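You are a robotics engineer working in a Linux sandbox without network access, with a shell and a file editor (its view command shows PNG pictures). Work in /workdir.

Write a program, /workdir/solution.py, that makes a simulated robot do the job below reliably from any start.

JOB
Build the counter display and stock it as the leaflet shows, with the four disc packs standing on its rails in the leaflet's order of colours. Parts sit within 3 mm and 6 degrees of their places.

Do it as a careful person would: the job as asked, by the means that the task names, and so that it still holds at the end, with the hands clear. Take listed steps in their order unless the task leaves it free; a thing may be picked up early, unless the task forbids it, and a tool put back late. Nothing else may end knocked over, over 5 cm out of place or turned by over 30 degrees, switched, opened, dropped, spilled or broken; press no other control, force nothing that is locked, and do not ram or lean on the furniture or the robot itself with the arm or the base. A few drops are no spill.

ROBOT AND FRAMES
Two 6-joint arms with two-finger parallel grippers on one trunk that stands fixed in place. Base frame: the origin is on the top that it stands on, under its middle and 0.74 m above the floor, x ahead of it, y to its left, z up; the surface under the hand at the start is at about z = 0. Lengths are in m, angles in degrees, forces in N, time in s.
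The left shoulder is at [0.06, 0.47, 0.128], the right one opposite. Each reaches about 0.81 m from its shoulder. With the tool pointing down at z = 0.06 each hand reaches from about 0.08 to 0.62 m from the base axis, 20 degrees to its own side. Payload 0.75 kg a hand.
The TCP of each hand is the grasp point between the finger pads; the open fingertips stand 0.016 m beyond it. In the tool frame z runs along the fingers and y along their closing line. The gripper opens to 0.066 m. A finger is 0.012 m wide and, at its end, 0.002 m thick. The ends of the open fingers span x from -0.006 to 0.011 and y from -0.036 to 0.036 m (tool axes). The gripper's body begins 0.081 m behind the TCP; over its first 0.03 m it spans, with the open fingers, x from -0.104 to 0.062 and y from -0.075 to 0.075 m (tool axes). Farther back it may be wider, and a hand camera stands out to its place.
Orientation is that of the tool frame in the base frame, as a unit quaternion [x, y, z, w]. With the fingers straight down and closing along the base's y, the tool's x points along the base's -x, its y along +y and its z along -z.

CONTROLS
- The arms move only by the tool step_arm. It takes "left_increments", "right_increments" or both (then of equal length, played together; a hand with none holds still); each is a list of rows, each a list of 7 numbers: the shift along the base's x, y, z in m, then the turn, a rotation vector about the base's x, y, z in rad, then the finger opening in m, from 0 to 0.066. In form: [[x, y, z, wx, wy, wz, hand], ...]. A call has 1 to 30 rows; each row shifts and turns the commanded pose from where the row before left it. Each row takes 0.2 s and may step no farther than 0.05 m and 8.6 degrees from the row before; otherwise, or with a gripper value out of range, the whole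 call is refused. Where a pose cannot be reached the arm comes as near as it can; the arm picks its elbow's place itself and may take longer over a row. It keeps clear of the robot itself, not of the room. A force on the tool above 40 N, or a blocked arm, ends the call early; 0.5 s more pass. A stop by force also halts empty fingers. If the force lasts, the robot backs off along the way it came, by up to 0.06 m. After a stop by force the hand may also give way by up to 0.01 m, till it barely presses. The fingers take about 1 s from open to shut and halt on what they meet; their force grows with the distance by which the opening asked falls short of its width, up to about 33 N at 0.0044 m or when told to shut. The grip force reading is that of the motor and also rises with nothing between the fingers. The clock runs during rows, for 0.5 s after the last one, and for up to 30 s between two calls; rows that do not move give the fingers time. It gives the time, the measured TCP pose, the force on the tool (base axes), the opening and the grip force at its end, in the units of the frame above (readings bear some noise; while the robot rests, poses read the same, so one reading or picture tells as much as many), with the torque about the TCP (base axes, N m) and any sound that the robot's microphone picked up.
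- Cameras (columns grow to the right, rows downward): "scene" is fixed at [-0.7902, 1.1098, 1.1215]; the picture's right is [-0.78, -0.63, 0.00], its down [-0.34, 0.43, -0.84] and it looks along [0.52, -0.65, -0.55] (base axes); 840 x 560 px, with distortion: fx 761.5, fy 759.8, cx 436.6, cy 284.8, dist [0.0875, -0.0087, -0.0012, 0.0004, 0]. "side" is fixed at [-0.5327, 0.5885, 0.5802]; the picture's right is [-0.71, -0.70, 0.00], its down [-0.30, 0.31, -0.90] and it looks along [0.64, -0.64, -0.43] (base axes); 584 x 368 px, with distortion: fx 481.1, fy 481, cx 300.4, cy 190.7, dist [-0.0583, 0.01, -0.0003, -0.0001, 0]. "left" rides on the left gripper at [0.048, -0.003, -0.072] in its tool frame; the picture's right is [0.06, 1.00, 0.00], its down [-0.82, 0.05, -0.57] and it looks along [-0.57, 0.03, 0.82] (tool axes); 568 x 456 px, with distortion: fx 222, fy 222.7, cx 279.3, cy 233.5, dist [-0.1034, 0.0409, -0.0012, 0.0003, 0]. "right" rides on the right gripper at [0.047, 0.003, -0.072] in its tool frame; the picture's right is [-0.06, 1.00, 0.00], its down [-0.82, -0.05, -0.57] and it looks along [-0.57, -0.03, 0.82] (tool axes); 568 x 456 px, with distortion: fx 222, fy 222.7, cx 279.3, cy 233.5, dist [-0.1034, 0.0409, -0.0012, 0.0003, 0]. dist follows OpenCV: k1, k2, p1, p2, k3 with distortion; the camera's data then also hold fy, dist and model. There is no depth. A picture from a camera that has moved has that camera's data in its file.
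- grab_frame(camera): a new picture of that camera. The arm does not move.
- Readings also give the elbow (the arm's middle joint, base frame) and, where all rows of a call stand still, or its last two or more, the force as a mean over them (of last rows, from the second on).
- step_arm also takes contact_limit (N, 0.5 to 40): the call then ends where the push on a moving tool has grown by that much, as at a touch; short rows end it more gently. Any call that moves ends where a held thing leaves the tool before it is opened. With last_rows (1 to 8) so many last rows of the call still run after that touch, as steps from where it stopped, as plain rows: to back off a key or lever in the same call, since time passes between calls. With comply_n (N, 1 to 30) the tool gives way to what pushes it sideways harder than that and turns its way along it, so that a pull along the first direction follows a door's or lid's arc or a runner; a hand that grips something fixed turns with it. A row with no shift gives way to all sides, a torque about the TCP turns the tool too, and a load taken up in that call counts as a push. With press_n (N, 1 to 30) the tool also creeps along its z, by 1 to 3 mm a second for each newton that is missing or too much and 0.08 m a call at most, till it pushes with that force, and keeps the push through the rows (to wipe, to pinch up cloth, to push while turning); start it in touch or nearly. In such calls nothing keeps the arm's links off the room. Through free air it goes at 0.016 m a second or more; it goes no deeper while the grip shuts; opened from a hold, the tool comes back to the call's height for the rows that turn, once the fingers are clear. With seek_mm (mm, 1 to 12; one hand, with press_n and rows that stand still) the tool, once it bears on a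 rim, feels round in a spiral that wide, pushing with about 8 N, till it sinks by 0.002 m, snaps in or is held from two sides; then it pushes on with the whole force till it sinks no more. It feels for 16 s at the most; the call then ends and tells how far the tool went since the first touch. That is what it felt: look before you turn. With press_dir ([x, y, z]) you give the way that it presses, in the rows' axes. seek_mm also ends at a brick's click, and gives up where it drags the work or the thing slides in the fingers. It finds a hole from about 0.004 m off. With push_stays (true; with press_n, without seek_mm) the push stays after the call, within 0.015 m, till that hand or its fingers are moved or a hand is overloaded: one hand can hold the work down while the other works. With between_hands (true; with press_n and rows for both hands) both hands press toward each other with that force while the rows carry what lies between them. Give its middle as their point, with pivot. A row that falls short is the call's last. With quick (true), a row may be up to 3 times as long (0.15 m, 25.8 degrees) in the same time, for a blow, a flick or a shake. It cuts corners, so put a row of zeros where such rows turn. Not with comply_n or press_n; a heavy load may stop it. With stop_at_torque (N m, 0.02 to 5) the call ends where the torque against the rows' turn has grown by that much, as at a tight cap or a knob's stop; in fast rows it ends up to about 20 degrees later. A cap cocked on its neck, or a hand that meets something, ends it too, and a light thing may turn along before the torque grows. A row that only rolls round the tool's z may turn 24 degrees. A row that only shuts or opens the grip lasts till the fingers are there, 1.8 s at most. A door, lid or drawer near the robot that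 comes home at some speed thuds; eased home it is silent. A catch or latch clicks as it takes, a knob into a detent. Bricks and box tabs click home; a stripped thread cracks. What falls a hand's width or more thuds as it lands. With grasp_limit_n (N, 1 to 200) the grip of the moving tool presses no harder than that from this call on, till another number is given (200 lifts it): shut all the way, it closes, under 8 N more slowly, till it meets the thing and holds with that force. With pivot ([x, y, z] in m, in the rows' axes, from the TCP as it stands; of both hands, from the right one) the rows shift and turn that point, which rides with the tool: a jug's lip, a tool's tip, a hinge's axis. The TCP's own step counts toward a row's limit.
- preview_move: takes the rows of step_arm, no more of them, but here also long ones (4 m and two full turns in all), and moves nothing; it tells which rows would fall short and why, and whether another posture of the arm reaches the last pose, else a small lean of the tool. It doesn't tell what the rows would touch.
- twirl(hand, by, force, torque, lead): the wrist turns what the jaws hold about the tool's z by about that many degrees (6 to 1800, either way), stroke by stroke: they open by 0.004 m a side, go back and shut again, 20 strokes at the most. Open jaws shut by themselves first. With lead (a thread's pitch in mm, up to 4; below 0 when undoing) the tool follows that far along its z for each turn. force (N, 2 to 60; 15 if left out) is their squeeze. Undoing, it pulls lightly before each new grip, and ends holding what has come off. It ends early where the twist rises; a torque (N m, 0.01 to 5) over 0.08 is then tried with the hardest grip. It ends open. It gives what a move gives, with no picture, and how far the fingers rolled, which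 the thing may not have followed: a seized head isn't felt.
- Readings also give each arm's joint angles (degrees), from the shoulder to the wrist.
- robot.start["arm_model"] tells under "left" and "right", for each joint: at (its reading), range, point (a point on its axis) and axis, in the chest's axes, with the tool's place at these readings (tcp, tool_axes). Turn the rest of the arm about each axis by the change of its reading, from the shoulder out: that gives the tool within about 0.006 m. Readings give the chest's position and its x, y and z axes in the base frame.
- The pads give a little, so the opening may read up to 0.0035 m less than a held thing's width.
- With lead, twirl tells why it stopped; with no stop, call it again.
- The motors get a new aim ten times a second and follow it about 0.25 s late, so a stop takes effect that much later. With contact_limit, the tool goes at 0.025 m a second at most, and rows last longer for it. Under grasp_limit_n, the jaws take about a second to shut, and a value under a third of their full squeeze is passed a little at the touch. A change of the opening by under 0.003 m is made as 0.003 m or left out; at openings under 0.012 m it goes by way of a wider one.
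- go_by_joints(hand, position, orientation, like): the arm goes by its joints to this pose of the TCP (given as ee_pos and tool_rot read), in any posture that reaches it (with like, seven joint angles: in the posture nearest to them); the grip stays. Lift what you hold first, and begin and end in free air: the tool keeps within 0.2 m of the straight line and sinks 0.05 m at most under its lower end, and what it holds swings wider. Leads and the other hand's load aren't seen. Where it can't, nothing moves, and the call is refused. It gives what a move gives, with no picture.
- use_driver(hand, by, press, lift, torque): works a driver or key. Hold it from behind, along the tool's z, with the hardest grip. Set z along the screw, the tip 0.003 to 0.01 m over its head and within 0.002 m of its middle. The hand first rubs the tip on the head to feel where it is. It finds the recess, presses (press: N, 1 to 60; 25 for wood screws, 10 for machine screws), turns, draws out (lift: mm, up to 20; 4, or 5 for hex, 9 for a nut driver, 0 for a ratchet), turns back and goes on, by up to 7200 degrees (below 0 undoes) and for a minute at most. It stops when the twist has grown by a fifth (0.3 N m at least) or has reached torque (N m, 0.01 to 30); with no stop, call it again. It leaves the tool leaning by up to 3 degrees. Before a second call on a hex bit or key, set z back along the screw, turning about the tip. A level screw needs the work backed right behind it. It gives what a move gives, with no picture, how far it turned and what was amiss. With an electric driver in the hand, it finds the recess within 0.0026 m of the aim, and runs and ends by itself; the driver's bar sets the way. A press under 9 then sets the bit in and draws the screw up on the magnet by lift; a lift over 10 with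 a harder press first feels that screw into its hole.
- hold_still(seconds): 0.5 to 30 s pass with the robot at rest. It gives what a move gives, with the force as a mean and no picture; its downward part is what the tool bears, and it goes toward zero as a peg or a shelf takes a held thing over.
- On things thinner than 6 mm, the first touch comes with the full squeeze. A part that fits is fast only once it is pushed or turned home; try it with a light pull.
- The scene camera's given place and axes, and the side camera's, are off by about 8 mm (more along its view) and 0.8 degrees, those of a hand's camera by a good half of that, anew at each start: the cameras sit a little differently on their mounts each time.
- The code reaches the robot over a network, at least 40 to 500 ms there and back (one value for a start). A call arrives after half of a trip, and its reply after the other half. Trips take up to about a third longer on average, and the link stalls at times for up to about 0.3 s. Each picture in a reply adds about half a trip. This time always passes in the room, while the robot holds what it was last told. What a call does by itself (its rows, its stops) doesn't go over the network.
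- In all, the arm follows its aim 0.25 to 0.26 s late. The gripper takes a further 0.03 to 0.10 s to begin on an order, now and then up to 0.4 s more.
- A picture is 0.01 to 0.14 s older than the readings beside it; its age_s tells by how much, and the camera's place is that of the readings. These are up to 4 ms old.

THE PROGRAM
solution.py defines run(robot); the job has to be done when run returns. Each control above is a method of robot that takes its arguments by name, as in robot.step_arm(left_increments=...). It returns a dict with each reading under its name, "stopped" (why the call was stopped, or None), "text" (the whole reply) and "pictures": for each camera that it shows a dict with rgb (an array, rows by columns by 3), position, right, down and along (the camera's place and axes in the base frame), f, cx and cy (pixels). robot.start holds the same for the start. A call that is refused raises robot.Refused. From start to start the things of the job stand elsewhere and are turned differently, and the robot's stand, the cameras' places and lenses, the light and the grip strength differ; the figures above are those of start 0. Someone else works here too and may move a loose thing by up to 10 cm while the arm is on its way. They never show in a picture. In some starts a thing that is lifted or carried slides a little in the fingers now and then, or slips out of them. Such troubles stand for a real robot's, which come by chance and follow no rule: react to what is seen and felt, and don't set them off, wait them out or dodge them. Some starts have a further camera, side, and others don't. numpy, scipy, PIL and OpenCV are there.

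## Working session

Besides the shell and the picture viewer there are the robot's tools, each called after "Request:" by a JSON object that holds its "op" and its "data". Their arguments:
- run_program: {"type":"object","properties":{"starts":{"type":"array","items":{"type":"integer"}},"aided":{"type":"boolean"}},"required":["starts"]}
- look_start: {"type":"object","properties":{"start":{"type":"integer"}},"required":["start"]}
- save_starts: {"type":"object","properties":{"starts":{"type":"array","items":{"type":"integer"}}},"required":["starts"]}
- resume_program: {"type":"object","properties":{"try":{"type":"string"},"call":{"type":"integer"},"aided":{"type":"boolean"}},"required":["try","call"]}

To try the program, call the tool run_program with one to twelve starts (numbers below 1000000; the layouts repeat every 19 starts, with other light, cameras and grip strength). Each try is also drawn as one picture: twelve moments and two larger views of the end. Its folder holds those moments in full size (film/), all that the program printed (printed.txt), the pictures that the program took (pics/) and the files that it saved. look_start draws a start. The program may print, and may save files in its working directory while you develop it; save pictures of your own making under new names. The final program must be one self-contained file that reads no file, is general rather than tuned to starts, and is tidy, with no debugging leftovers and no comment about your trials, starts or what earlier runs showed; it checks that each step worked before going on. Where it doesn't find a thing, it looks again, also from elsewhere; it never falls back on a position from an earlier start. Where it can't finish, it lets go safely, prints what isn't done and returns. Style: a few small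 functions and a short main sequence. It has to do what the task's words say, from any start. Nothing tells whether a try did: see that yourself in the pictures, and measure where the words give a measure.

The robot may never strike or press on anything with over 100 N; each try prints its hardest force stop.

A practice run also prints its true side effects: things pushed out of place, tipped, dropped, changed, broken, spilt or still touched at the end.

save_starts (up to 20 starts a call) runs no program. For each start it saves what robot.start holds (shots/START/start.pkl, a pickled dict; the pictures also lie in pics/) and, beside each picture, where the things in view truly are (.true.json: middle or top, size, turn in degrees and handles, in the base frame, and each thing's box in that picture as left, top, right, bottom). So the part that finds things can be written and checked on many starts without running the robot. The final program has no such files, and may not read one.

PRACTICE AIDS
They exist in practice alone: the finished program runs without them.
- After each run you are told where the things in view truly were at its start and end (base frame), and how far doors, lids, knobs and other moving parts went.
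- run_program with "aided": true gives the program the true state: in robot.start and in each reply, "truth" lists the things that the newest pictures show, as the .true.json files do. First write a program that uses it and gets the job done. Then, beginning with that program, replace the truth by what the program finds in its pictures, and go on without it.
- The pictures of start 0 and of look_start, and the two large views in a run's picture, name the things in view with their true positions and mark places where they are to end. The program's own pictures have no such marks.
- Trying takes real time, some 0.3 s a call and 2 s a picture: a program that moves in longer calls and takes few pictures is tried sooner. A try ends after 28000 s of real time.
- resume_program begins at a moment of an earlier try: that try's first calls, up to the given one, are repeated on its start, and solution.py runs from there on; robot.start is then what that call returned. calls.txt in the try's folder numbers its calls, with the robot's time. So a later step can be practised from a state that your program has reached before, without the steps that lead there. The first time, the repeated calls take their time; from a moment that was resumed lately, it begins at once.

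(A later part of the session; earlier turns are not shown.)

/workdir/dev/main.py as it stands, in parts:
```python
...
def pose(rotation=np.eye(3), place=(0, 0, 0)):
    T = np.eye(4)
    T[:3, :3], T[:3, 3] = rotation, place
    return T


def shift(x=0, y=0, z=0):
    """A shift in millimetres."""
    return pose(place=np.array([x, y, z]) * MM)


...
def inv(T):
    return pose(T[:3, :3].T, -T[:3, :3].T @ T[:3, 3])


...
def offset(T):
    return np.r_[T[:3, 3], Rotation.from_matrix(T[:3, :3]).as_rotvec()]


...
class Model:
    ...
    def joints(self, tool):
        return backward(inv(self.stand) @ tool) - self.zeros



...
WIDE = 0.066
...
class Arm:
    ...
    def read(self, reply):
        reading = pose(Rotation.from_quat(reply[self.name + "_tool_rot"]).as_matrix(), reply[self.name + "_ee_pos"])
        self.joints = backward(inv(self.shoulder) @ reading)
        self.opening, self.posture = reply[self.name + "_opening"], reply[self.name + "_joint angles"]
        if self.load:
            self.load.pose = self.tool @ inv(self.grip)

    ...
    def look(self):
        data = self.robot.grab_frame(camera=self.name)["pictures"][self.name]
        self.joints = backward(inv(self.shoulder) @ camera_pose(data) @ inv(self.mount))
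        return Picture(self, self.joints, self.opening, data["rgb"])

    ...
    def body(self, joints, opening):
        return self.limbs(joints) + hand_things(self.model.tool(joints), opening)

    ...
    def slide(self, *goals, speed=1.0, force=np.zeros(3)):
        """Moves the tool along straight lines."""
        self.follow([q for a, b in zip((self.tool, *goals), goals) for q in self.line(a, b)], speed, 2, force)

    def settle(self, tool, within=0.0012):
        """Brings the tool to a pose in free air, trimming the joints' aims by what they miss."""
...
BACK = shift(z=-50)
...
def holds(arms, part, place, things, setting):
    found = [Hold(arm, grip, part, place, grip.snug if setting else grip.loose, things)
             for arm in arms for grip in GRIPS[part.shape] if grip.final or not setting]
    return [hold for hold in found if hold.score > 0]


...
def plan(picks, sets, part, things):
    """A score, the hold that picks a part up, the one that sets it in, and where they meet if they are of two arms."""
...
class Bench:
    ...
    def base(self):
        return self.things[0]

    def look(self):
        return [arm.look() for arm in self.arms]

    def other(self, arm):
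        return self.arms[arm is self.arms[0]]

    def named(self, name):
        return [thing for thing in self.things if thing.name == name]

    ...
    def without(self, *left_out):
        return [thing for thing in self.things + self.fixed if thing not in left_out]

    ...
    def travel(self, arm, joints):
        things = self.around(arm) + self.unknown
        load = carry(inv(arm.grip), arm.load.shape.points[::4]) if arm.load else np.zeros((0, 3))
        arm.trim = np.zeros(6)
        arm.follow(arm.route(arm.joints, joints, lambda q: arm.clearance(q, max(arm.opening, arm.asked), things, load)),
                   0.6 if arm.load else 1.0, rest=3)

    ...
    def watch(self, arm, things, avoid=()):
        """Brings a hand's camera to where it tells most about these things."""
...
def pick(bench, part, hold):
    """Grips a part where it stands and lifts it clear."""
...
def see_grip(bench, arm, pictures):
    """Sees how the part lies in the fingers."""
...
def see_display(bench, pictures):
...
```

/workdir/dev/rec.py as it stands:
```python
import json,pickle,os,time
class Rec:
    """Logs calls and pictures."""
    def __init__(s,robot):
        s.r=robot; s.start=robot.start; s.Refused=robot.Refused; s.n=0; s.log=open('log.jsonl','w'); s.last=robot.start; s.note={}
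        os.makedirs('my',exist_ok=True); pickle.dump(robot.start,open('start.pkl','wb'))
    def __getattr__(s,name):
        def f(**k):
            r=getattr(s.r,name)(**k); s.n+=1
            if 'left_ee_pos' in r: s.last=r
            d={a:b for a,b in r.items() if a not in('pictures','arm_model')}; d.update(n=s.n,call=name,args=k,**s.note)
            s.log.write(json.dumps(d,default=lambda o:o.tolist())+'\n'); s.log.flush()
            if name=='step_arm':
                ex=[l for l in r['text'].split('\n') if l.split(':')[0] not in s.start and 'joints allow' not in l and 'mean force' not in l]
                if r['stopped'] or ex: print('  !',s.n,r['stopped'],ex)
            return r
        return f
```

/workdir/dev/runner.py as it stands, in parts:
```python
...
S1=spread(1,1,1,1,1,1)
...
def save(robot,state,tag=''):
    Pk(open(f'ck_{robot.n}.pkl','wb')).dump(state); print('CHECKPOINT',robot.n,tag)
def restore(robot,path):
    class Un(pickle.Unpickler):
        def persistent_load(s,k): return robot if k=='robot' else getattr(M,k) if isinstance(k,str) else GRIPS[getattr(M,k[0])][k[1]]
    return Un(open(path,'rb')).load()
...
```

Request:
{"op": "resume_program", "data": {"try": "012_start3", "call": 79}}

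```text
start 3: the program crashed; ended at 858 s after 303 calls; force stops 0; side effects: di price is still touched; di price does not stay where it was left; picture: runs/017_start3/film.png
truly, at the start (base frame, m): display base middle [0.279, 0.02, 0.011], turned -87.0 degrees; display side middle [0.377, 0.349, 0.069], turned -112.0 degrees; display side middle [0.357, 0.299, 0.069], turned -112.0 degrees; price tag middle [0.332, 0.252, 0.025], turned -112.0 degrees; header sign middle [0.218, 0.317, 0.035], turned -79.0 degrees; beaded rail middle [0.202, -0.274, 0.019], turned -99.0 degrees; beaded rail middle [0.253, -0.282, 0.019], turned -99.0 degrees; disc pack middle [0.265, -0.454, 0.035], turned 14.0 degrees; disc pack middle [0.419, -0.071, 0.035], turned -156.0 degrees; disc pack middle [0.435, -0.38, 0.035], turned -19.0 degrees; disc pack middle [0.132, -0.017, 0.035], turned -140.0 degrees; pack rest middle [0.37, -0.245, 0.007], turned -90.0 degrees; leaflet middle [0.566, 0.034, 0.133], turned -87.0 degrees; rail rest middle [0.227, -0.278, 0.011], turned -99.0 degrees; parts rack middle [0.352, 0.3, 0.01], turned -112.0 degrees; sign rest middle [0.218, 0.317, 0.008], turned -79.0 degrees
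truly, at the end (base frame, m): display base middle [0.279, 0.02, 0.011], turned -86.0 degrees; display side middle [0.292, -0.076, 0.071], turned -86.0 degrees; display side middle [0.28, 0.117, 0.071], turned -86.0 degrees; price tag middle [0.218, 0.015, 0.033], turned -86.0 degrees; header sign middle [0.331, 0.024, 0.13], turned -86.0 degrees; beaded rail middle [0.296, 0.021, 0.042], turned -86.0 degrees; beaded rail middle [0.247, 0.019, 0.042], turned -86.0 degrees; disc pack middle [0.267, 0.082, 0.073], turned -86.0 degrees; disc pack middle [0.27, 0.041, 0.073], turned 94.0 degrees; disc pack middle [0.273, -0.002, 0.073], turned 94.0 degrees; disc pack middle [0.275, -0.042, 0.073], turned 94.0 degrees; rail rest middle [0.226, -0.278, 0.011], turned -99.0 degrees; pack rest middle [0.37, -0.245, 0.007], turned -90.0 degrees; sign rest middle [0.216, 0.318, 0.008], turned -79.0 degrees; parts rack middle [0.352, 0.3, 0.01], turned -112.0 degrees; leaflet middle [0.566, 0.034, 0.133], turned -87.0 degrees
ip 0.87 [2.8 0.5 0.2 0.1 0.3 0.3]
      settle [-2.2  1.5  3.  -0.1  0.4  0.4]
      settle [-1.9  1.4  0.9  0.1  0.1  0.2]
      settle [-0.1  0.4  0.8  0.1 -0.2 -0.2]
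      settle [-0.4  0.5  0.1 -0.1 -0.2 -0. ]
      lowered [ 0.2 -0.   0.7  0.3 -0.3 -0.2]
      display 0.66 [ 0.2 -0.   0.1 -0.1 -0.   0. ]
      grip 0.87 [-1.   0.3 -0.6  0.1  0.6  0. ]
   set sign [-0.8  0.1  0.2  0.6  0.3 -0.1] 1.0
      opened [-0.2 -0.2 -0.2  0.1 -0.1 -0. ]
      back [  1.4   1.5 -49.6  -0.3   0.1  -0.4]
   left 0.86 [-0.7 -0.1  0.1  0.1  0.2 -0.2]
CHECKPOINT 272 sign
tag   0.48 left 0.69 tilt 20 elbow 120 left 0.69 tilt 20 elbow 75  49 9
   pick tag 0.8 [ 0.3  0.3 -0.  -0.8 -0.7 -0.3]
      settle [ 0.1 -1.3  3.7 -0.   0.6  0.5]
      settle [-2.9 -0.5 -2.2  0.2 -0.6 -0.2]
      settle [-0.4 -0.2  2.2 -0.   0.1 -0.2]
      settle [-0.6 -0.  -1.7  0.1 -0.2  0.3]
      settle [ 2.7  1.4  3.1 -0.6  0.8 -0.5]
      at [-1.4 -1.2  0.4  0.1 -0.3  0.3]
      shut [-1.7 -0.4  0.9 -0.  -0.3 -0.3] 0.0429
      display 0.61 [-0.6 -0.4  0.9  0.  -0.  -0.1]
      grip 0.73 [-1.5  1.2 -2.   0.6  0.7  0.5]
      settle [ 0.2 -2.1  2.8 -0.1  0.5  0.2]
      settle [-1.  -0.9  0.5 -0.3  0.3  0.1]
      settle [ 0.5 -1.3  0.3  0.4 -0.  -0.2]
      settle [ 0.6  1.3  0.  -0.4  0.1  0.7]
      settle [ 1.  -1.   0.3  0.3  0.1 -0. ]
      down [-0.8 -0.3 -0.9 -0.  17.8  0.3]
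      drag [ 8.1  0.1 -7.3 -0.1 16.9  0.3]
      yaw [10.2 -0.1 -9.3 -0.2 16.2  0.8]
      upright [ 7.1  0.9 -4.9 -0.1 -1.   0.1]
      home [  6.7   2.  -14.3   0.3  -0.9   0.6]
      display 0.62 [-0.6  1.3 -0.3  0.4  0.3  0.2]
Traceback (most recent call last):
  File "solution.py", line 9, in run
    fit(bench,[t for t in bench.named(name) if t.colour==colour and t.carrier is not bench.base],place)
    ~~~^^^^^^^^^^^^^^^^^^^^^^^^^^^^^^^^^^^^^^^^^^^^^^^^^^^^^^^^^^^^^^^^^^^^^^^^^^^^^^^^^^^^^^^^^^^^^^^^
  File "/workdir/dev/main.py", line 1259, in fit
    set_in(bench, last, place)
    ~~~~~~^^^^^^^^^^^^^^^^^^^^
  File "/workdir/dev/main.py", line 1232, in set_in
    see_grip(bench, arm, pictures)
    ~~~~~~~~^^^^^^^^^^^^^^^^^^^^^^
  File "/workdir/dev/main.py", line 1153, in see_grip
    raise Trouble(f"the {part.name} was not seen in the fingers")
main.Trouble: the tag was not seen in the fingers
```

```bash
cd /workdir && grep -v settle runs/017_start3/printed.txt | head -170; ls runs/017_start3/my | tail -8
```

```text
side  0.35 left 0.87 tilt 20 elbow 126 left 0.40 tilt 20 elbow 32  13 19
side  0.35 left 0.87 tilt 20 elbow 125 left 0.40 tilt 20 elbow 32  24 19
   pick side 0.72 [-0.1 -0.  -0.  -0.   0.3  0.2]
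      at [ 1.5 -0.8  1.9 -0.1  0.2  0.3]
      shut [ 1.8 -0.9  2.3  0.2  0.4  0.3] 0.008
      display 0.76 [ 0.2 -0.4 -0.1 -0.1  0.3  0.1]
      grip 0.74 [-0.   0.1  0.9 -0.1 -0.1  0.2]
      down [-4.6  1.6  0.1  0.1 12.6 -0. ]
      drag [-0.   0.3 -1.8  0.4 12.2  0.2]
      yaw [-0.3  0.  -3.7  0.5 12.  -0. ]
      upright [ 0.2  0.3 -7.5  0.6 -0.5 -0.3]
      home [  0.1   0.4 -14.3   0.7  -0.1  -0. ]
      display 0.77 [-0.3  0.1  0.3 -0.1 -0.2  0.1]
      grip 0.81 [-0.   0.3  0.3  0.5  0.4  0.1]
   set side [ 0.3 -0.3  0.3 -0.1  0.7 -0.1] 1.6
      opened [-0.6 -2.3 -0.2  0.6 -0.1  0. ]
      back [  2.   -1.8 -50.8   0.5   0.2   0.7]
   left 0.79 [-0.2 -1.2 -1.5  0.1  0.1  0.1]
CHECKPOINT 34 side
side  0.78 left 0.88 tilt 10 elbow 117 left 0.88 tilt 10 elbow 94  24 16
   pick side 0.75 [-0.1  0.3  0.3  0.1  0.2  0.2]
      at [ 0.6 -0.4  1.8  0.   0.2 -0.1]
      shut [ 0.8 -0.3  2.1  0.   0.2 -0.1] 0.008
      display 0.86 [ 0.4 -0.1  0.   0.2 -0.  -0.1]
      grip 0.79 [-0.7  0.  -1.8 -0.2  0.3  0.2]
      down [-1.2 -1.3 -2.3 -0.4 11.7  0.3]
      drag [-0.2 -0.7 -2.8 -0.3 12.1  0.6]
      yaw [-0.3 -1.4 -4.5 -0.5 11.8  0.7]
      upright [ 0.  -1.5 -5.5 -0.3 -0.1  0.2]
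      home [ -0.2  -1.3 -15.3  -0.6   0.    0.5]
      display 0.88 [ 0.1 -0.7 -0.5  0.2  0.1  0.1]
      grip 0.76 [ 0.2  0.4  0.1  0.5  0.3 -0.1]
   set side [-0.   0.   0.2 -0.2  0.3  0.3] 0.5
      opened [-0.2 -1.  -0.1  0.3 -0.1 -0. ]
      back [  1.7  -0.4 -50.7   0.1   0.2   0.3]
   left 0.78 [ 0.  -0.1  0.1 -0.3 -0.   0.4]
CHECKPOINT 69 side
rail  0.71 right 0.77 tilt 15 elbow 116 right 0.92 tilt 15 elbow 56  34 20
rail  0.74 right 0.81 tilt 15 elbow 133 right 0.92 tilt 15 elbow 56  36 20
   pick rail 0.79 [-1.3 -0.2  1.8  0.   0.6 -0.1]
      at [ 1.9  0.9  2.1 -0.   0.4  0.5]
      shut [ 1.9  0.8  2.2 -0.1  0.5  0.7] 0.0166
      display 0.68 [-0.2  0.3  0.1 -0.5 -0.1  0.3]
      grip 0.64 [ 0.4  2.7 -4.3  0.7 -0.4  0.6]
      lowered [-1.1 -0.1 -0.3  0.1 -0.1 -0.3]
      display 0.7 [-0.1 -0.1 -0.  -0.1  0.   0. ]
      grip 0.62 [ 1.4  0.9  0.2  0.4  0.1 -0.1]
   set rail [ 0.3  0.6 -0.1  0.5 -0.  -0.4] 1.3
      opened [-0.4  0.1 -0.1  0.  -0.2  0. ]
      back [ -0.7   2.9 -50.3  -0.1  -0.   -0.3]
   left 0.67 [ 0.5  0.1 -0.1 -0.7  0.1 -0.4]
CHECKPOINT 96 rail
rail  0.77 right 0.77 tilt 15 elbow 116 right 1.00 tilt 0 elbow 54  36 24
   pick rail 0.77 [ 1.1 -0.1  1.8  0.  -0.5 -0.1]
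      at [ 0.1 -0.5  1.6 -0.4  0.5  0.2]
      shut [-0.3 -0.3  2.  -0.3  0.4  0.1] 0.0166
      display 0.64 [-0.1  0.   0.4  0.1  0.1 -0.3]
      grip 0.67 [-0.5 -2.1 -3.6 -0.4  0.   0.3]
      lowered [ 1.2  0.3  0.1 -0.2  0.  -0. ]
      display 0.6 [-0.1  0.  -0.2  0.1  0.   0.1]
      grip 0.72 [-1.8 -0.6 -0.1 -0.2 -0.2  0.1]
   set rail [-0.5 -0.3  0.2 -0.5 -0.2 -0. ] 0.7
      opened [ 0.5  0.6  0.  -0.2  0.1  0.2]
      back [  0.9   0.9 -50.6  -0.    0.1  -0.2]
   left 0.74 [-0.7 -0.   0.3  0.9 -0.3 -0.1]
CHECKPOINT 124 rail
pack  0.91 right 1.00 tilt 2 elbow 133 right 0.91 tilt 50 elbow 50  2 4
   pick pack 0.93 [-0.4  0.1 -0.1 -0.   0.6  0.2]
      at [ 2.5  0.6  1.6 -0.1  0.   0.1]
      shut [ 2.5  1.1  1.9 -0.3 -0.1  0.1] 0.0192
      display 0.68 [-0.1  0.  -0.3  0.1 -0.1 -0.1]
      grip 0.85 [ 0.3 -0.8  2.1 -1.9 -2.2  0.2]
      lowered [ 0.5 -0.5 -0.9 -0.6  0.  -0.6]
      display 0.59 [-0.  -0.2 -0.3 -0.  -0.   0. ]
      grip 0.83 [ 0.3  0.3  1.2  0.4 -0.3 -0.3]
   set pack [ 0.8  0.3  0.3 -0.3 -0.3 -0.9] 1.4
      opened [-0.2 -0.1 -0.1  0.  -0.   0.4]
      back [  1.6   0.7 -50.5   0.1  -0.   -0.2]
   left 0.88 [ 0.5  0.   0.1  0.2 -0.1  0.1]
CHECKPOINT 155 pack
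pack  0.73 right 1.00 tilt 7 elbow 55 right 0.73 tilt 20 elbow 53  4 4
   pick pack 0.94 [-0.6  0.  -0.4 -0.1  0.7 -0.2]
      at [-1.1  0.1  0.9 -0.   0.  -0.2]
      shut [-1.4 -1.2  2.8  0.6 -0.1 -0.2] 0.0192
      display 0.66 [ 0.5  0.2  0.6 -0.1 -0.2  0. ]
      grip 0.82 [ 0.7 -1.4  1.7 -1.3 -2.   0.2]
      lowered [-0.4  0.6  0.3 -0.1  0.4 -0.4]
      display 0.67 [-0.   0.3 -0.3  0.1 -0.   0. ]
      grip 0.87 [-1.1 -2.3  0.7 -1.1 -0.   0.1]
   set pack [-1.4 -1.7  1.4 -1.2  0.3 -0.4] 2.6
      opened [-2.2 -2.2 -1.   0.4  0.  -0.2]
      back [ -1.2   0.8 -50.1   0.2  -0.1   0. ]
   left 0.9 [-1.1 -0.1 -0.4  0.1 -0.7 -0.7]
CHECKPOINT 186 pack
pack  0.74 right 1.00 tilt 3 elbow 94 right 0.74 tilt 0 elbow 54  2 4
   pick pack 0.96 [ 0.4  0.3 -0.7 -0.1  0.5  0.1]
      at [-0.3 -0.5  0.7  0.4 -0.4 -0. ]
      shut [-0.4 -0.9  0.9  0.5 -0.3 -0. ] 0.0189
      display 0.65 [-0.1  0.2  0.   0.  -0.1  0. ]
      grip 0.81 [-0.3  1.8  0.3 -0.1  0.5  0.3]
      lowered [-2.5 -0.6 -0.3 -0.1  0.1  0.3]
      display 0.66 [-0.  -0.  -0.1  0.1 -0.   0. ]
      grip 0.81 [ 1.   2.2 -0.4 -2.3 -0.3 -0.1]
   set pack [-1.5  1.5 -0.6 -2.4 -0.2  0.3] 2.3
      opened [-0.9  0.5  0.4 -0.1 -0.1 -0. ]
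      back [ -0.2   2.3 -49.9  -0.1   0.1  -0. ]
   left 0.86 [-1.5 -0.  -1.3 -0.1 -0.   0.1]
CHECKPOINT 214 pack
pack  0.74 right 1.00 tilt 3 elbow 77 right 0.74 tilt 0 elbow 65  4 4
   pick pack 0.86 [-0.3 -0.2  0.2 -0.1  0.6  0.1]
      at [-1.5  1.3  1.   0.  -0.2  0.1]
      shut [-1.9  1.8  1.4 -0.1 -0.1 -0.1] 0.0189
      display 0.57 [-0.3 -0.1  0.7  0.1  0.3 -0.1]
      grip 0.8 [-1.1  1.8 -0.7  3.   2.4  0.2]
      lowered [-0.4  0.4 -0.9 -0.   0.3  0.3]
      display 0.53 [-0.1 -0.3  0.2 -0.   0.2  0.1]
      grip 0.79 [ 0.1 -0.2 -0.3  0.5 -0.8  0. ]
   set pack [-0.2  0.  -1.3  0.4 -0.3  0.2] 1.3
      opened [ 0.  -0.2 -0.   0.   0.  -0. ]
      back [  1.5  -0.8 -49.4   0.    0.1  -0.1]
   left 0.85 [-0.1 -0.1 -0.5 -0.1  0.1 -0.3]
CHECKPOINT 243 pack
sign  0.89 left 0.94 tilt 15 elbow 138 left 0.94 tilt 15 elbow 59  48 58
   pick sign 0.94 [ 0.3  0.5  0.2  0.9 -0.3 -0.1]
      at [-0.2 -0.2  1.3  0.   0.2  0.1]
      shut [-0.1 -1.4  1.4  0.4  0.4  0.3] 0.0029
      display 0.69 [ 0.9  0.5 -1.2 -0.2 -0.  -0.1]
      grip 0.87 [2.8 0.5 0.2 0.1 0.3 0.3]
      lowered [ 0.2 -0.   0.7  0.3 -0.3 -0.2]
      display 0.66 [ 0.2 -0.   0.1 -0.1 -0.   0. ]
      grip 0.87 [-1.   0.3 -0.6  0.1  0.6  0. ]
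   set sign [-0.8  0.1  0.2  0.6  0.3 -0.1] 1.0
      opened [-0.2 -0.2 -0.2  0.1 -0.1 -0. ]
      back [  1.4   1.5 -49.6  -0.3   0.1  -0.4]
   left 0.86 [-0.7 -0.1  0.1  0.1  0.2 -0.2]
CHECKPOINT 272 sign
tag   0.48 left 0.69 tilt 20 elbow 120 left 0.69 tilt 20 elbow 75  49 9
   pick tag 0.8 [ 0.3  0.3 -0.  -0.8 -0.7 -0.3]
      at [-1.4 -1.2  0.4  0.1 -0.3  0.3]
      shut [-1.7 -0.4  0.9 -0.  -0.3 -0.3] 0.0429
      display 0.61 [-0.6 -0.4  0.9  0.  -0.  -0.1]
      grip 0.73 [-1.5  1.2 -2.   0.6  0.7  0.5]
      down [-0.8 -0.3 -0.9 -0.  17.8  0.3]
      drag [ 8.1  0.1 -7.3 -0.1 16.9  0.3]
      yaw [10.2 -0.1 -9.3 -0.2 16.2  0.8]
      upright [ 7.1  0.9 -4.9 -0.1 -1.   0.1]
      home [  6.7   2.  -14.3   0.3  -0.9   0.6]
      display 0.62 [-0.6  1.3 -0.3  0.4  0.3  0.2]
Traceback (most recent call last):
  File "solution.py", line 9, in run
    fit(bench,[t for t in bench.named(name) if t.colour==colour and t.carrier is not bench.base],place)
    ~~~^^^^^^^^^^^^^^^^^^^^^^^^^^^^^^^^^^^^^^^^^^^^^^^^^^^^^^^^^^^^^^^^^^^^^^^^^^^^^^^^^^^^^^^^^^^^^^^^
  File "/workdir/dev/main.py", line 1259, in fit
    set_in(bench, last, place)
    ~~~~~~^^^^^^^^^^^^^^^^^^^^
  File "/workdir/dev/main.py", line 1232, in set_in
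    see_grip(bench, arm, pictures)
    ~~~~~~~~^^^^^^^^^^^^^^^^^^^^^^
  File "/workdir/dev/main.py", line 1153, in see_grip
    raise Trouble(f"the {part.name} was not seen in the fingers")
main.Trouble: the tag was not seen in the fingers
052_base.jpg
053_sign.jpg
054_sign.jpg
055_tag.jpg
056_base.jpg
057_tag.jpg
058_base.jpg
059_tag.jpg
```

View /workdir/runs/017_start3/film.png

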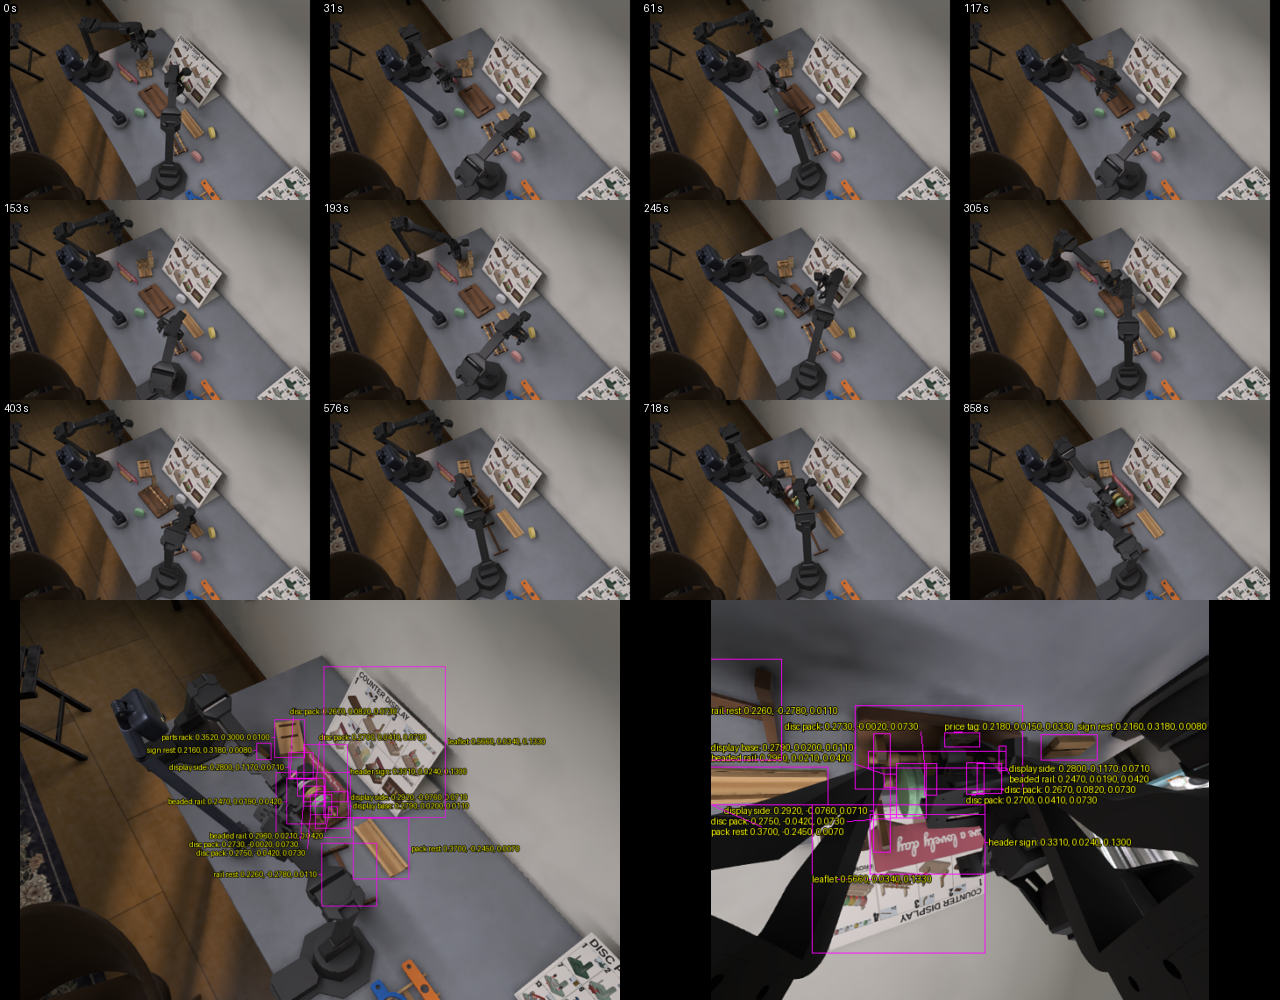

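```bash
cd /workdir && python - <<'E'
import cv2,numpy as np
ims=[cv2.imread(f'runs/017_start3/my/{n}.jpg') for n in('057_tag','059_tag')]
im=np.vstack(ims); im=(255*(im/255.)**0.7).astype(np.uint8); cv2.imwrite('v/a.png',im); print(im.shape)
E
```

```text
(1368, 1704, 3)
```

View /workdir/v/a.png

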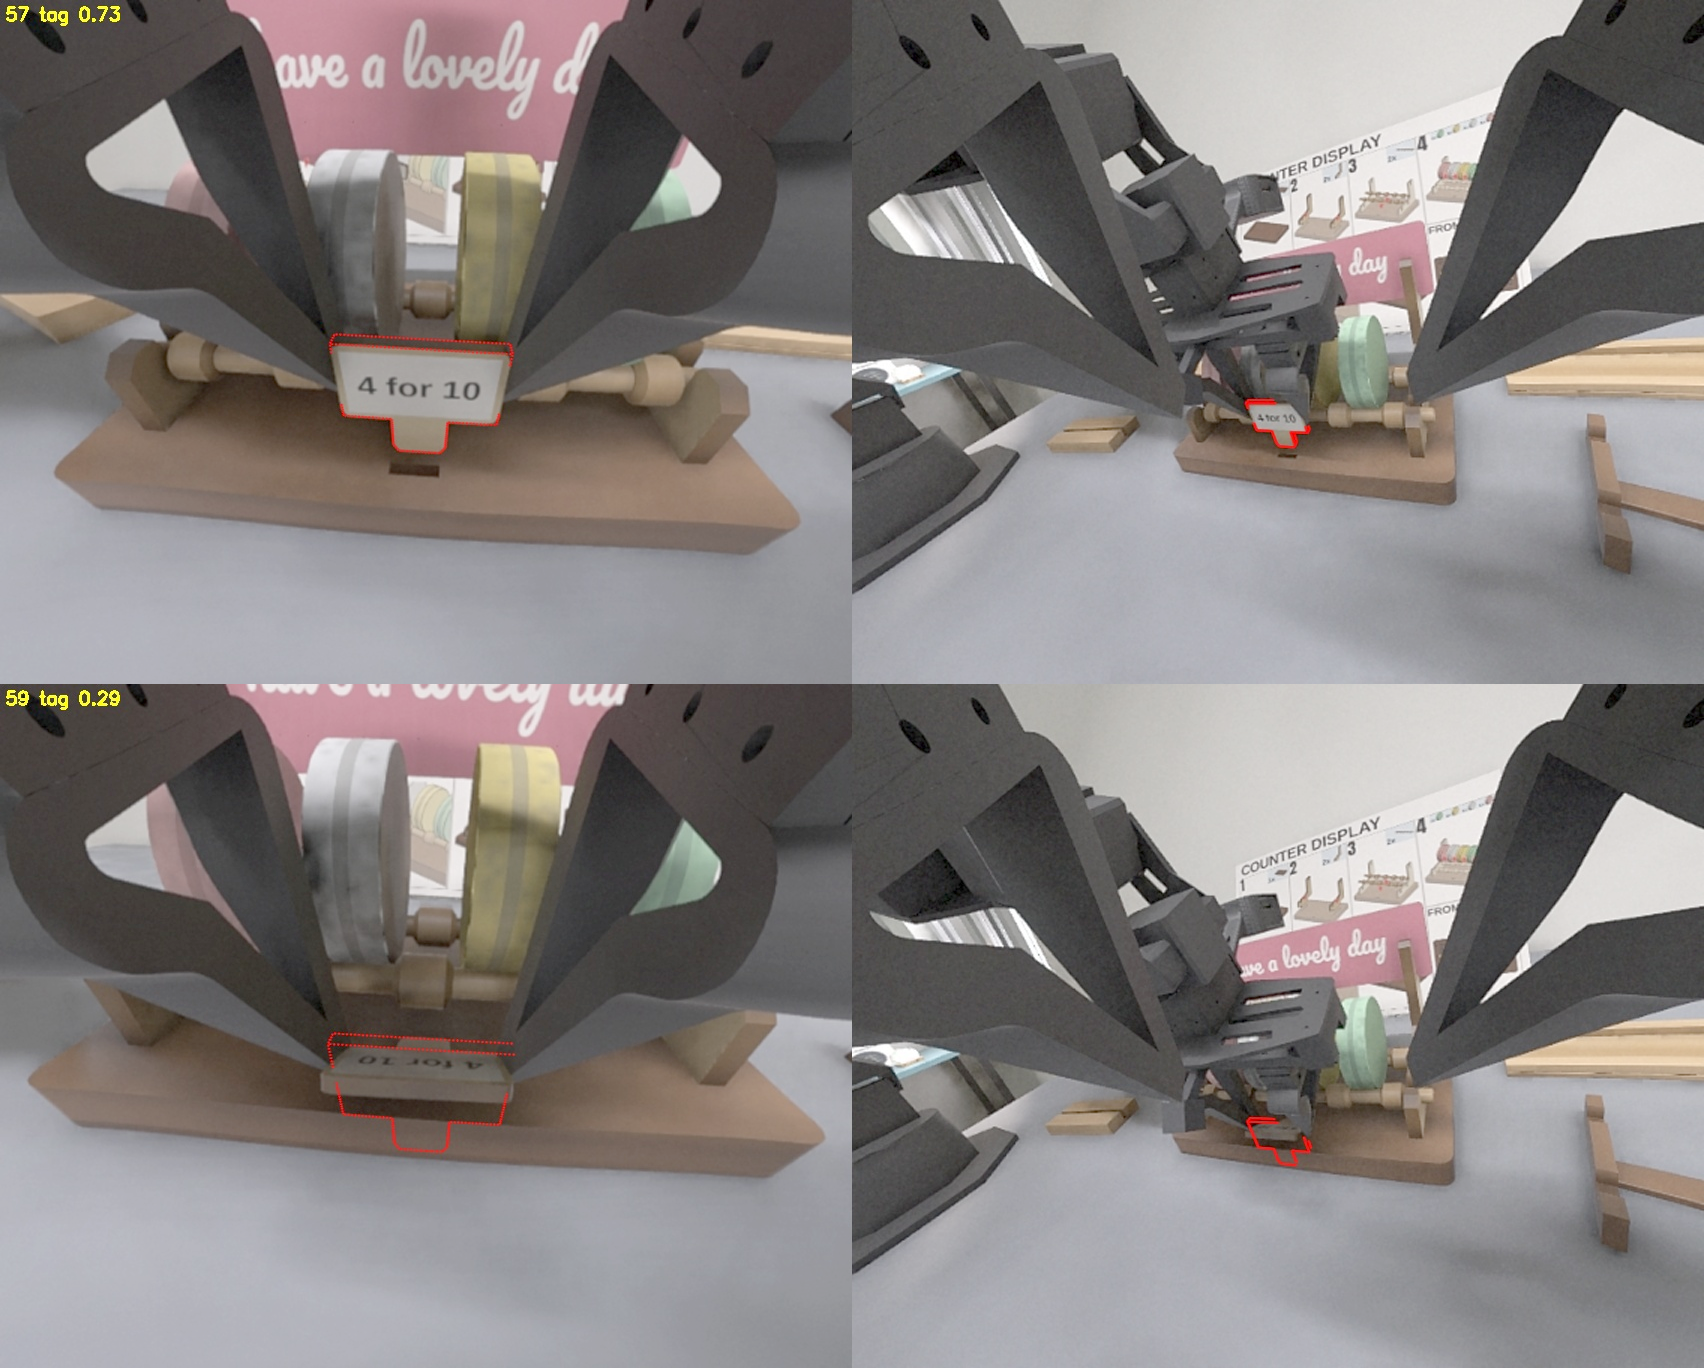

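```bash
cd /workdir && tail -3 runs/017_start3/calls.txt; head -3 runs/017_start3/calls.txt; wc -l runs/017_start3/calls.txt; python - <<'E'
import re
p='/workdir/dev/runner.py'; s=open(p).read()
s+='''
def resume(robot,run,call):
    """Restores the checkpoint of a try; numbers calls on from there."""
    robot=Rec(robot); robot.n=call
    return robot,restore(robot,f'/workdir/runs/{run}/ck_{call}.pkl')
'''
open(p,'w').write(s)
E
cd runs/017_start3; for f in ck_*.pkl; do n=${f#ck_}; n=${n%.pkl}; mv $f t_$((n+79)).pkl; done; for f in t_*.pkl; do mv $f ck_${f#t_}; done; ls
```

```text
380 857.4 s step_arm
381 857.5 s grab_frame
382 857.6 s grab_frame
1 3.4 s step_arm
2 4.2 s go_by_joints
3 9.2 s step_arm
382 runs/017_start3/calls.txt
calls.txt
ck_113.pkl
ck_148.pkl
ck_175.pkl
ck_203.pkl
ck_234.pkl
ck_265.pkl
ck_293.pkl
ck_322.pkl
ck_351.pkl
film
film.png
log.jsonl
my
pics
printed.txt
solution.py
start.pkl
```

```bash
cd /workdir && cat > solution.py <<'E'
import sys; sys.path.insert(0,'/workdir/dev')
from runner import *
def run(robot):
    robot,(bench,order,i)=resume(robot,'017_start3',351)
    part=bench.named('tag')[0]; place=shift(0,-61.7,0); things=bench.without(part); base=bench.base
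    score,first,last,_=plan(holds(bench.arms,part,part.pose,things,False),holds(bench.arms,part,base.pose@place,things,True),part,things)
    pick(bench,part,first); arm=first.arm
    bench.travel(arm, arm.model.joints(shift(z=28) @ base.pose @ place @ arm.grip))
    bench.watch(bench.other(arm), [part], arm.body(arm.model.joints(base.pose @ place @ arm.grip @ BACK), WIDE))
    save(robot,(bench,order,place),'tag hover')
    for rep in range(3):
        pics=bench.look(); see_display(bench,pics); see_grip(bench,arm,pics)
        goal=base.pose@place
        tip=lambda: (offset(shift(z=-15)@inv(goal)@part.pose@shift(z=-15)@shift(z=15))/S1)
        arm.settle(goal@shift(z=17.5)@arm.grip)
        aim=np.zeros(2)
        for k in range(10):
            arm.slide(goal@shift(*aim,17.5)@arm.grip, goal@shift(*aim,12)@arm.grip,speed=0.7)
            t=tip(); print('  peck',k,aim.round(1),t.round(1),robot.last['left_force'])
            if t[2]<-1.5: 
                print('  IN'); arm.slide(goal@shift(z=6)@arm.grip); print(tip().round(1)); break
            aim-=0.5*t[:2]
        arm.slide(goal@shift(z=20)@arm.grip)
    pics=bench.look(); see_display(bench,pics); see_grip(bench,arm,pics)
E
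```

```text
(no output)
```

Request:
{"op": "resume_program", "data": {"try": "017_start3", "call": 351}}

```text
start 3: the program ran to its end; ended at 892 s after 59 calls; force stops 0; side effects: di price is still touched; picture: runs/018_start3/film.png
truly, at the start (base frame, m): display base middle [0.279, 0.02, 0.011], turned -87.0 degrees; display side middle [0.377, 0.349, 0.069], turned -112.0 degrees; display side middle [0.357, 0.299, 0.069], turned -112.0 degrees; price tag middle [0.332, 0.252, 0.025], turned -112.0 degrees; header sign middle [0.218, 0.317, 0.035], turned -79.0 degrees; beaded rail middle [0.202, -0.274, 0.019], turned -99.0 degrees; beaded rail middle [0.253, -0.282, 0.019], turned -99.0 degrees; disc pack middle [0.265, -0.454, 0.035], turned 14.0 degrees; disc pack middle [0.419, -0.071, 0.035], turned -156.0 degrees; disc pack middle [0.435, -0.38, 0.035], turned -19.0 degrees; disc pack middle [0.132, -0.017, 0.035], turned -140.0 degrees; pack rest middle [0.37, -0.245, 0.007], turned -90.0 degrees; leaflet middle [0.566, 0.034, 0.133], turned -87.0 degrees; rail rest middle [0.227, -0.278, 0.011], turned -99.0 degrees; parts rack middle [0.352, 0.3, 0.01], turned -112.0 degrees; sign rest middle [0.218, 0.317, 0.008], turned -79.0 degrees
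truly, at the end (base frame, m): display base middle [0.279, 0.02, 0.011], turned -86.0 degrees; display side middle [0.292, -0.076, 0.071], turned -86.0 degrees; display side middle [0.28, 0.118, 0.071], turned -86.0 degrees; price tag middle [0.223, 0.019, 0.046], turned -86.0 degrees; header sign middle [0.331, 0.024, 0.13], turned -87.0 degrees; beaded rail middle [0.296, 0.021, 0.042], turned -86.0 degrees; beaded rail middle [0.247, 0.019, 0.042], turned -86.0 degrees; disc pack middle [0.267, 0.082, 0.073], turned -86.0 degrees; disc pack middle [0.27, 0.042, 0.073], turned 94.0 degrees; disc pack middle [0.273, -0.002, 0.073], turned 94.0 degrees; disc pack middle [0.275, -0.042, 0.073], turned 94.0 degrees; rail rest middle [0.226, -0.278, 0.011], turned -99.0 degrees; sign rest middle [0.216, 0.318, 0.008], turned -79.0 degrees; pack rest middle [0.37, -0.245, 0.007], turned -90.0 degrees; parts rack middle [0.352, 0.3, 0.01], turned -112.0 degrees; leaflet middle [0.566, 0.034, 0.133], turned -87.0 degrees
  0.3  1.5 -0.3  0.1 -0.4] 0.0429
CHECKPOINT 365 tag hover
      display 0.6 [-0.4 -0.1  0.8  0.1  0.1 -0. ]
      grip 0.73 [-1.2  2.2 -2.   0.6  0.5  0.3]
      settle [-0.5 -3.7  0.3  0.4  0.4 -0.1]
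      settle [-0.  -0.9  0.7 -0.3 -0.   0.1]
      settle [-0.1 -2.2  0.6  0.1 -0.   0. ]
      settle [ 0.4 -0.8  0.8 -0.1 -0.   0.2]
      settle [ 0.  -0.6  0.3 -0.  -0.   0.1]
  peck 0 [0. 0.] [-0.4 -0.8 -4.8 -0.2  0.  -0.4] [0.0, -0.3, 1.5]
  IN
[-0.1 -0.8 -9.9 -0.1 -0.1 -0.5]
      display 0.61 [-1.   0.2 -0.1  0.1 -0.  -0.2]
      grip 0.73 [ 0.2  0.  -0.2  0.1 -0.   0.1]
      settle [1.  0.8 1.  0.1 0.1 0.3]
      settle [-0.   1.1 -0.5 -0.   0.1  0.1]
      settle [-0.8  0.2  0.1  0.2 -0.2 -0.2]
  peck 0 [0. 0.] [ 1.2  0.4  0.8  0.3 -0.3 -0.3] [-1.1, -1.1, 10.6]
  peck 1 [-0.6 -0.2] [ 0.7  0.2  0.8  0.2 -0.2 -0.2] [-0.5, -0.1, 9.4]
  peck 2 [-1.  -0.3] [ 0.  -0.1  0.9  0.1 -0.3  0.2] [-1.5, -1.6, 11.5]
  peck 3 [-1.  -0.3] [ 0.1  0.1  1.   0.2 -0.2 -0.2] [-1.3, 2.2, 8.1]
  peck 4 [-1.  -0.3] [-0.   0.3  1.   0.2 -0.2 -0.1] [-1.5, 0.7, 8.6]
  peck 5 [-1.  -0.4] [-0.1  0.4  0.9  0.2 -0.3 -0.1] [-0.7, -1.5, 9.9]
  peck 6 [-1.  -0.7] [-1.1  0.3  0.8  0.3 -0.2  0.1] [-1.2, -1.4, 11.2]
  peck 7 [-0.4 -0.8] [-0.8  0.1  0.8  0.2 -0.2 -0.1] [-0.6, -1.2, 11.2]
  peck 8 [-0.1 -0.9] [-0.4  0.4  0.8  0.3  0.   0.2] [-0.6, -1.0, 10.5]
  peck 9 [ 0.1 -1.1] [-0.2  0.4  0.9  0.3  0.1 -0.1] [-1.0, 4.0, 7.7]
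      display 0.62 [-0.2  0.2 -0.4  0.3  0.1  0.2]
      grip 0.72 [ 0.   0.1 -0.6 -0.1 -0.1 -0.2]
      settle [-1.7 -1.7 -0.7  0.4 -0.3 -0. ]
      settle [ 0.5  1.5  1.1 -0.4  0.3 -0.1]
      settle [ 0.3  0.8  1.1 -0.1  0.3 -0. ]
      settle [-0.3  0.4  0.9 -0.1  0.   0.1]
  peck 0 [0. 0.] [ 0.6  0.8  1.5  0.7 -0.1 -0.4] [-0.4, 2.3, 8.0]
  peck 1 [-0.3 -0.4] [-0.5  0.2  1.3  0.3 -0.1  0.1] [-1.3, 2.1, 6.2]
  peck 2 [-0.1 -0.5] [ 0.5  0.2  1.3  0.4 -0.2 -0.1] [-0.7, 1.5, 8.2]
  peck 3 [-0.3 -0.6] [ 0.3  1.1  1.1  0.2 -0.2 -0.2] [-1.0, -0.9, 9.6]
  peck 4 [-0.4 -1.1] [-0.5  1.1  0.9  0.4 -0.1  0.1] [-1.4, -0.8, 10.4]
  peck 5 [-0.2 -1.7] [-0.5 -0.1  1.2  0.3 -0.  -0. ] [-0.4, -0.4, 10.1]
  peck 6 [ 0.1 -1.6] [-0.  -0.4  1.2  0.4 -0.1 -0. ] [-0.4, 1.4, 8.3]
  peck 7 [ 0.1 -1.4] [ 0.6 -0.5  1.3  0.4 -0.2 -0.3] [-0.1, 4.2, 7.2]
  peck 8 [-0.2 -1.2] [ 0.5 -0.5  1.3  0.3 -0.2 -0.1] [-1.3, -0.9, 9.9]
  peck 9 [-0.5 -0.9] [ 0.5 -0.4  1.2  0.3 -0.1 -0.3] [-1.3, -1.4, 9.7]
      display 0.6 [-0.3  0.4  0.2  0.2  0.2  0.1]
      grip 0.7 [-0.2  0.4 -0.5 -0.3 -0.1 -0.1]
```

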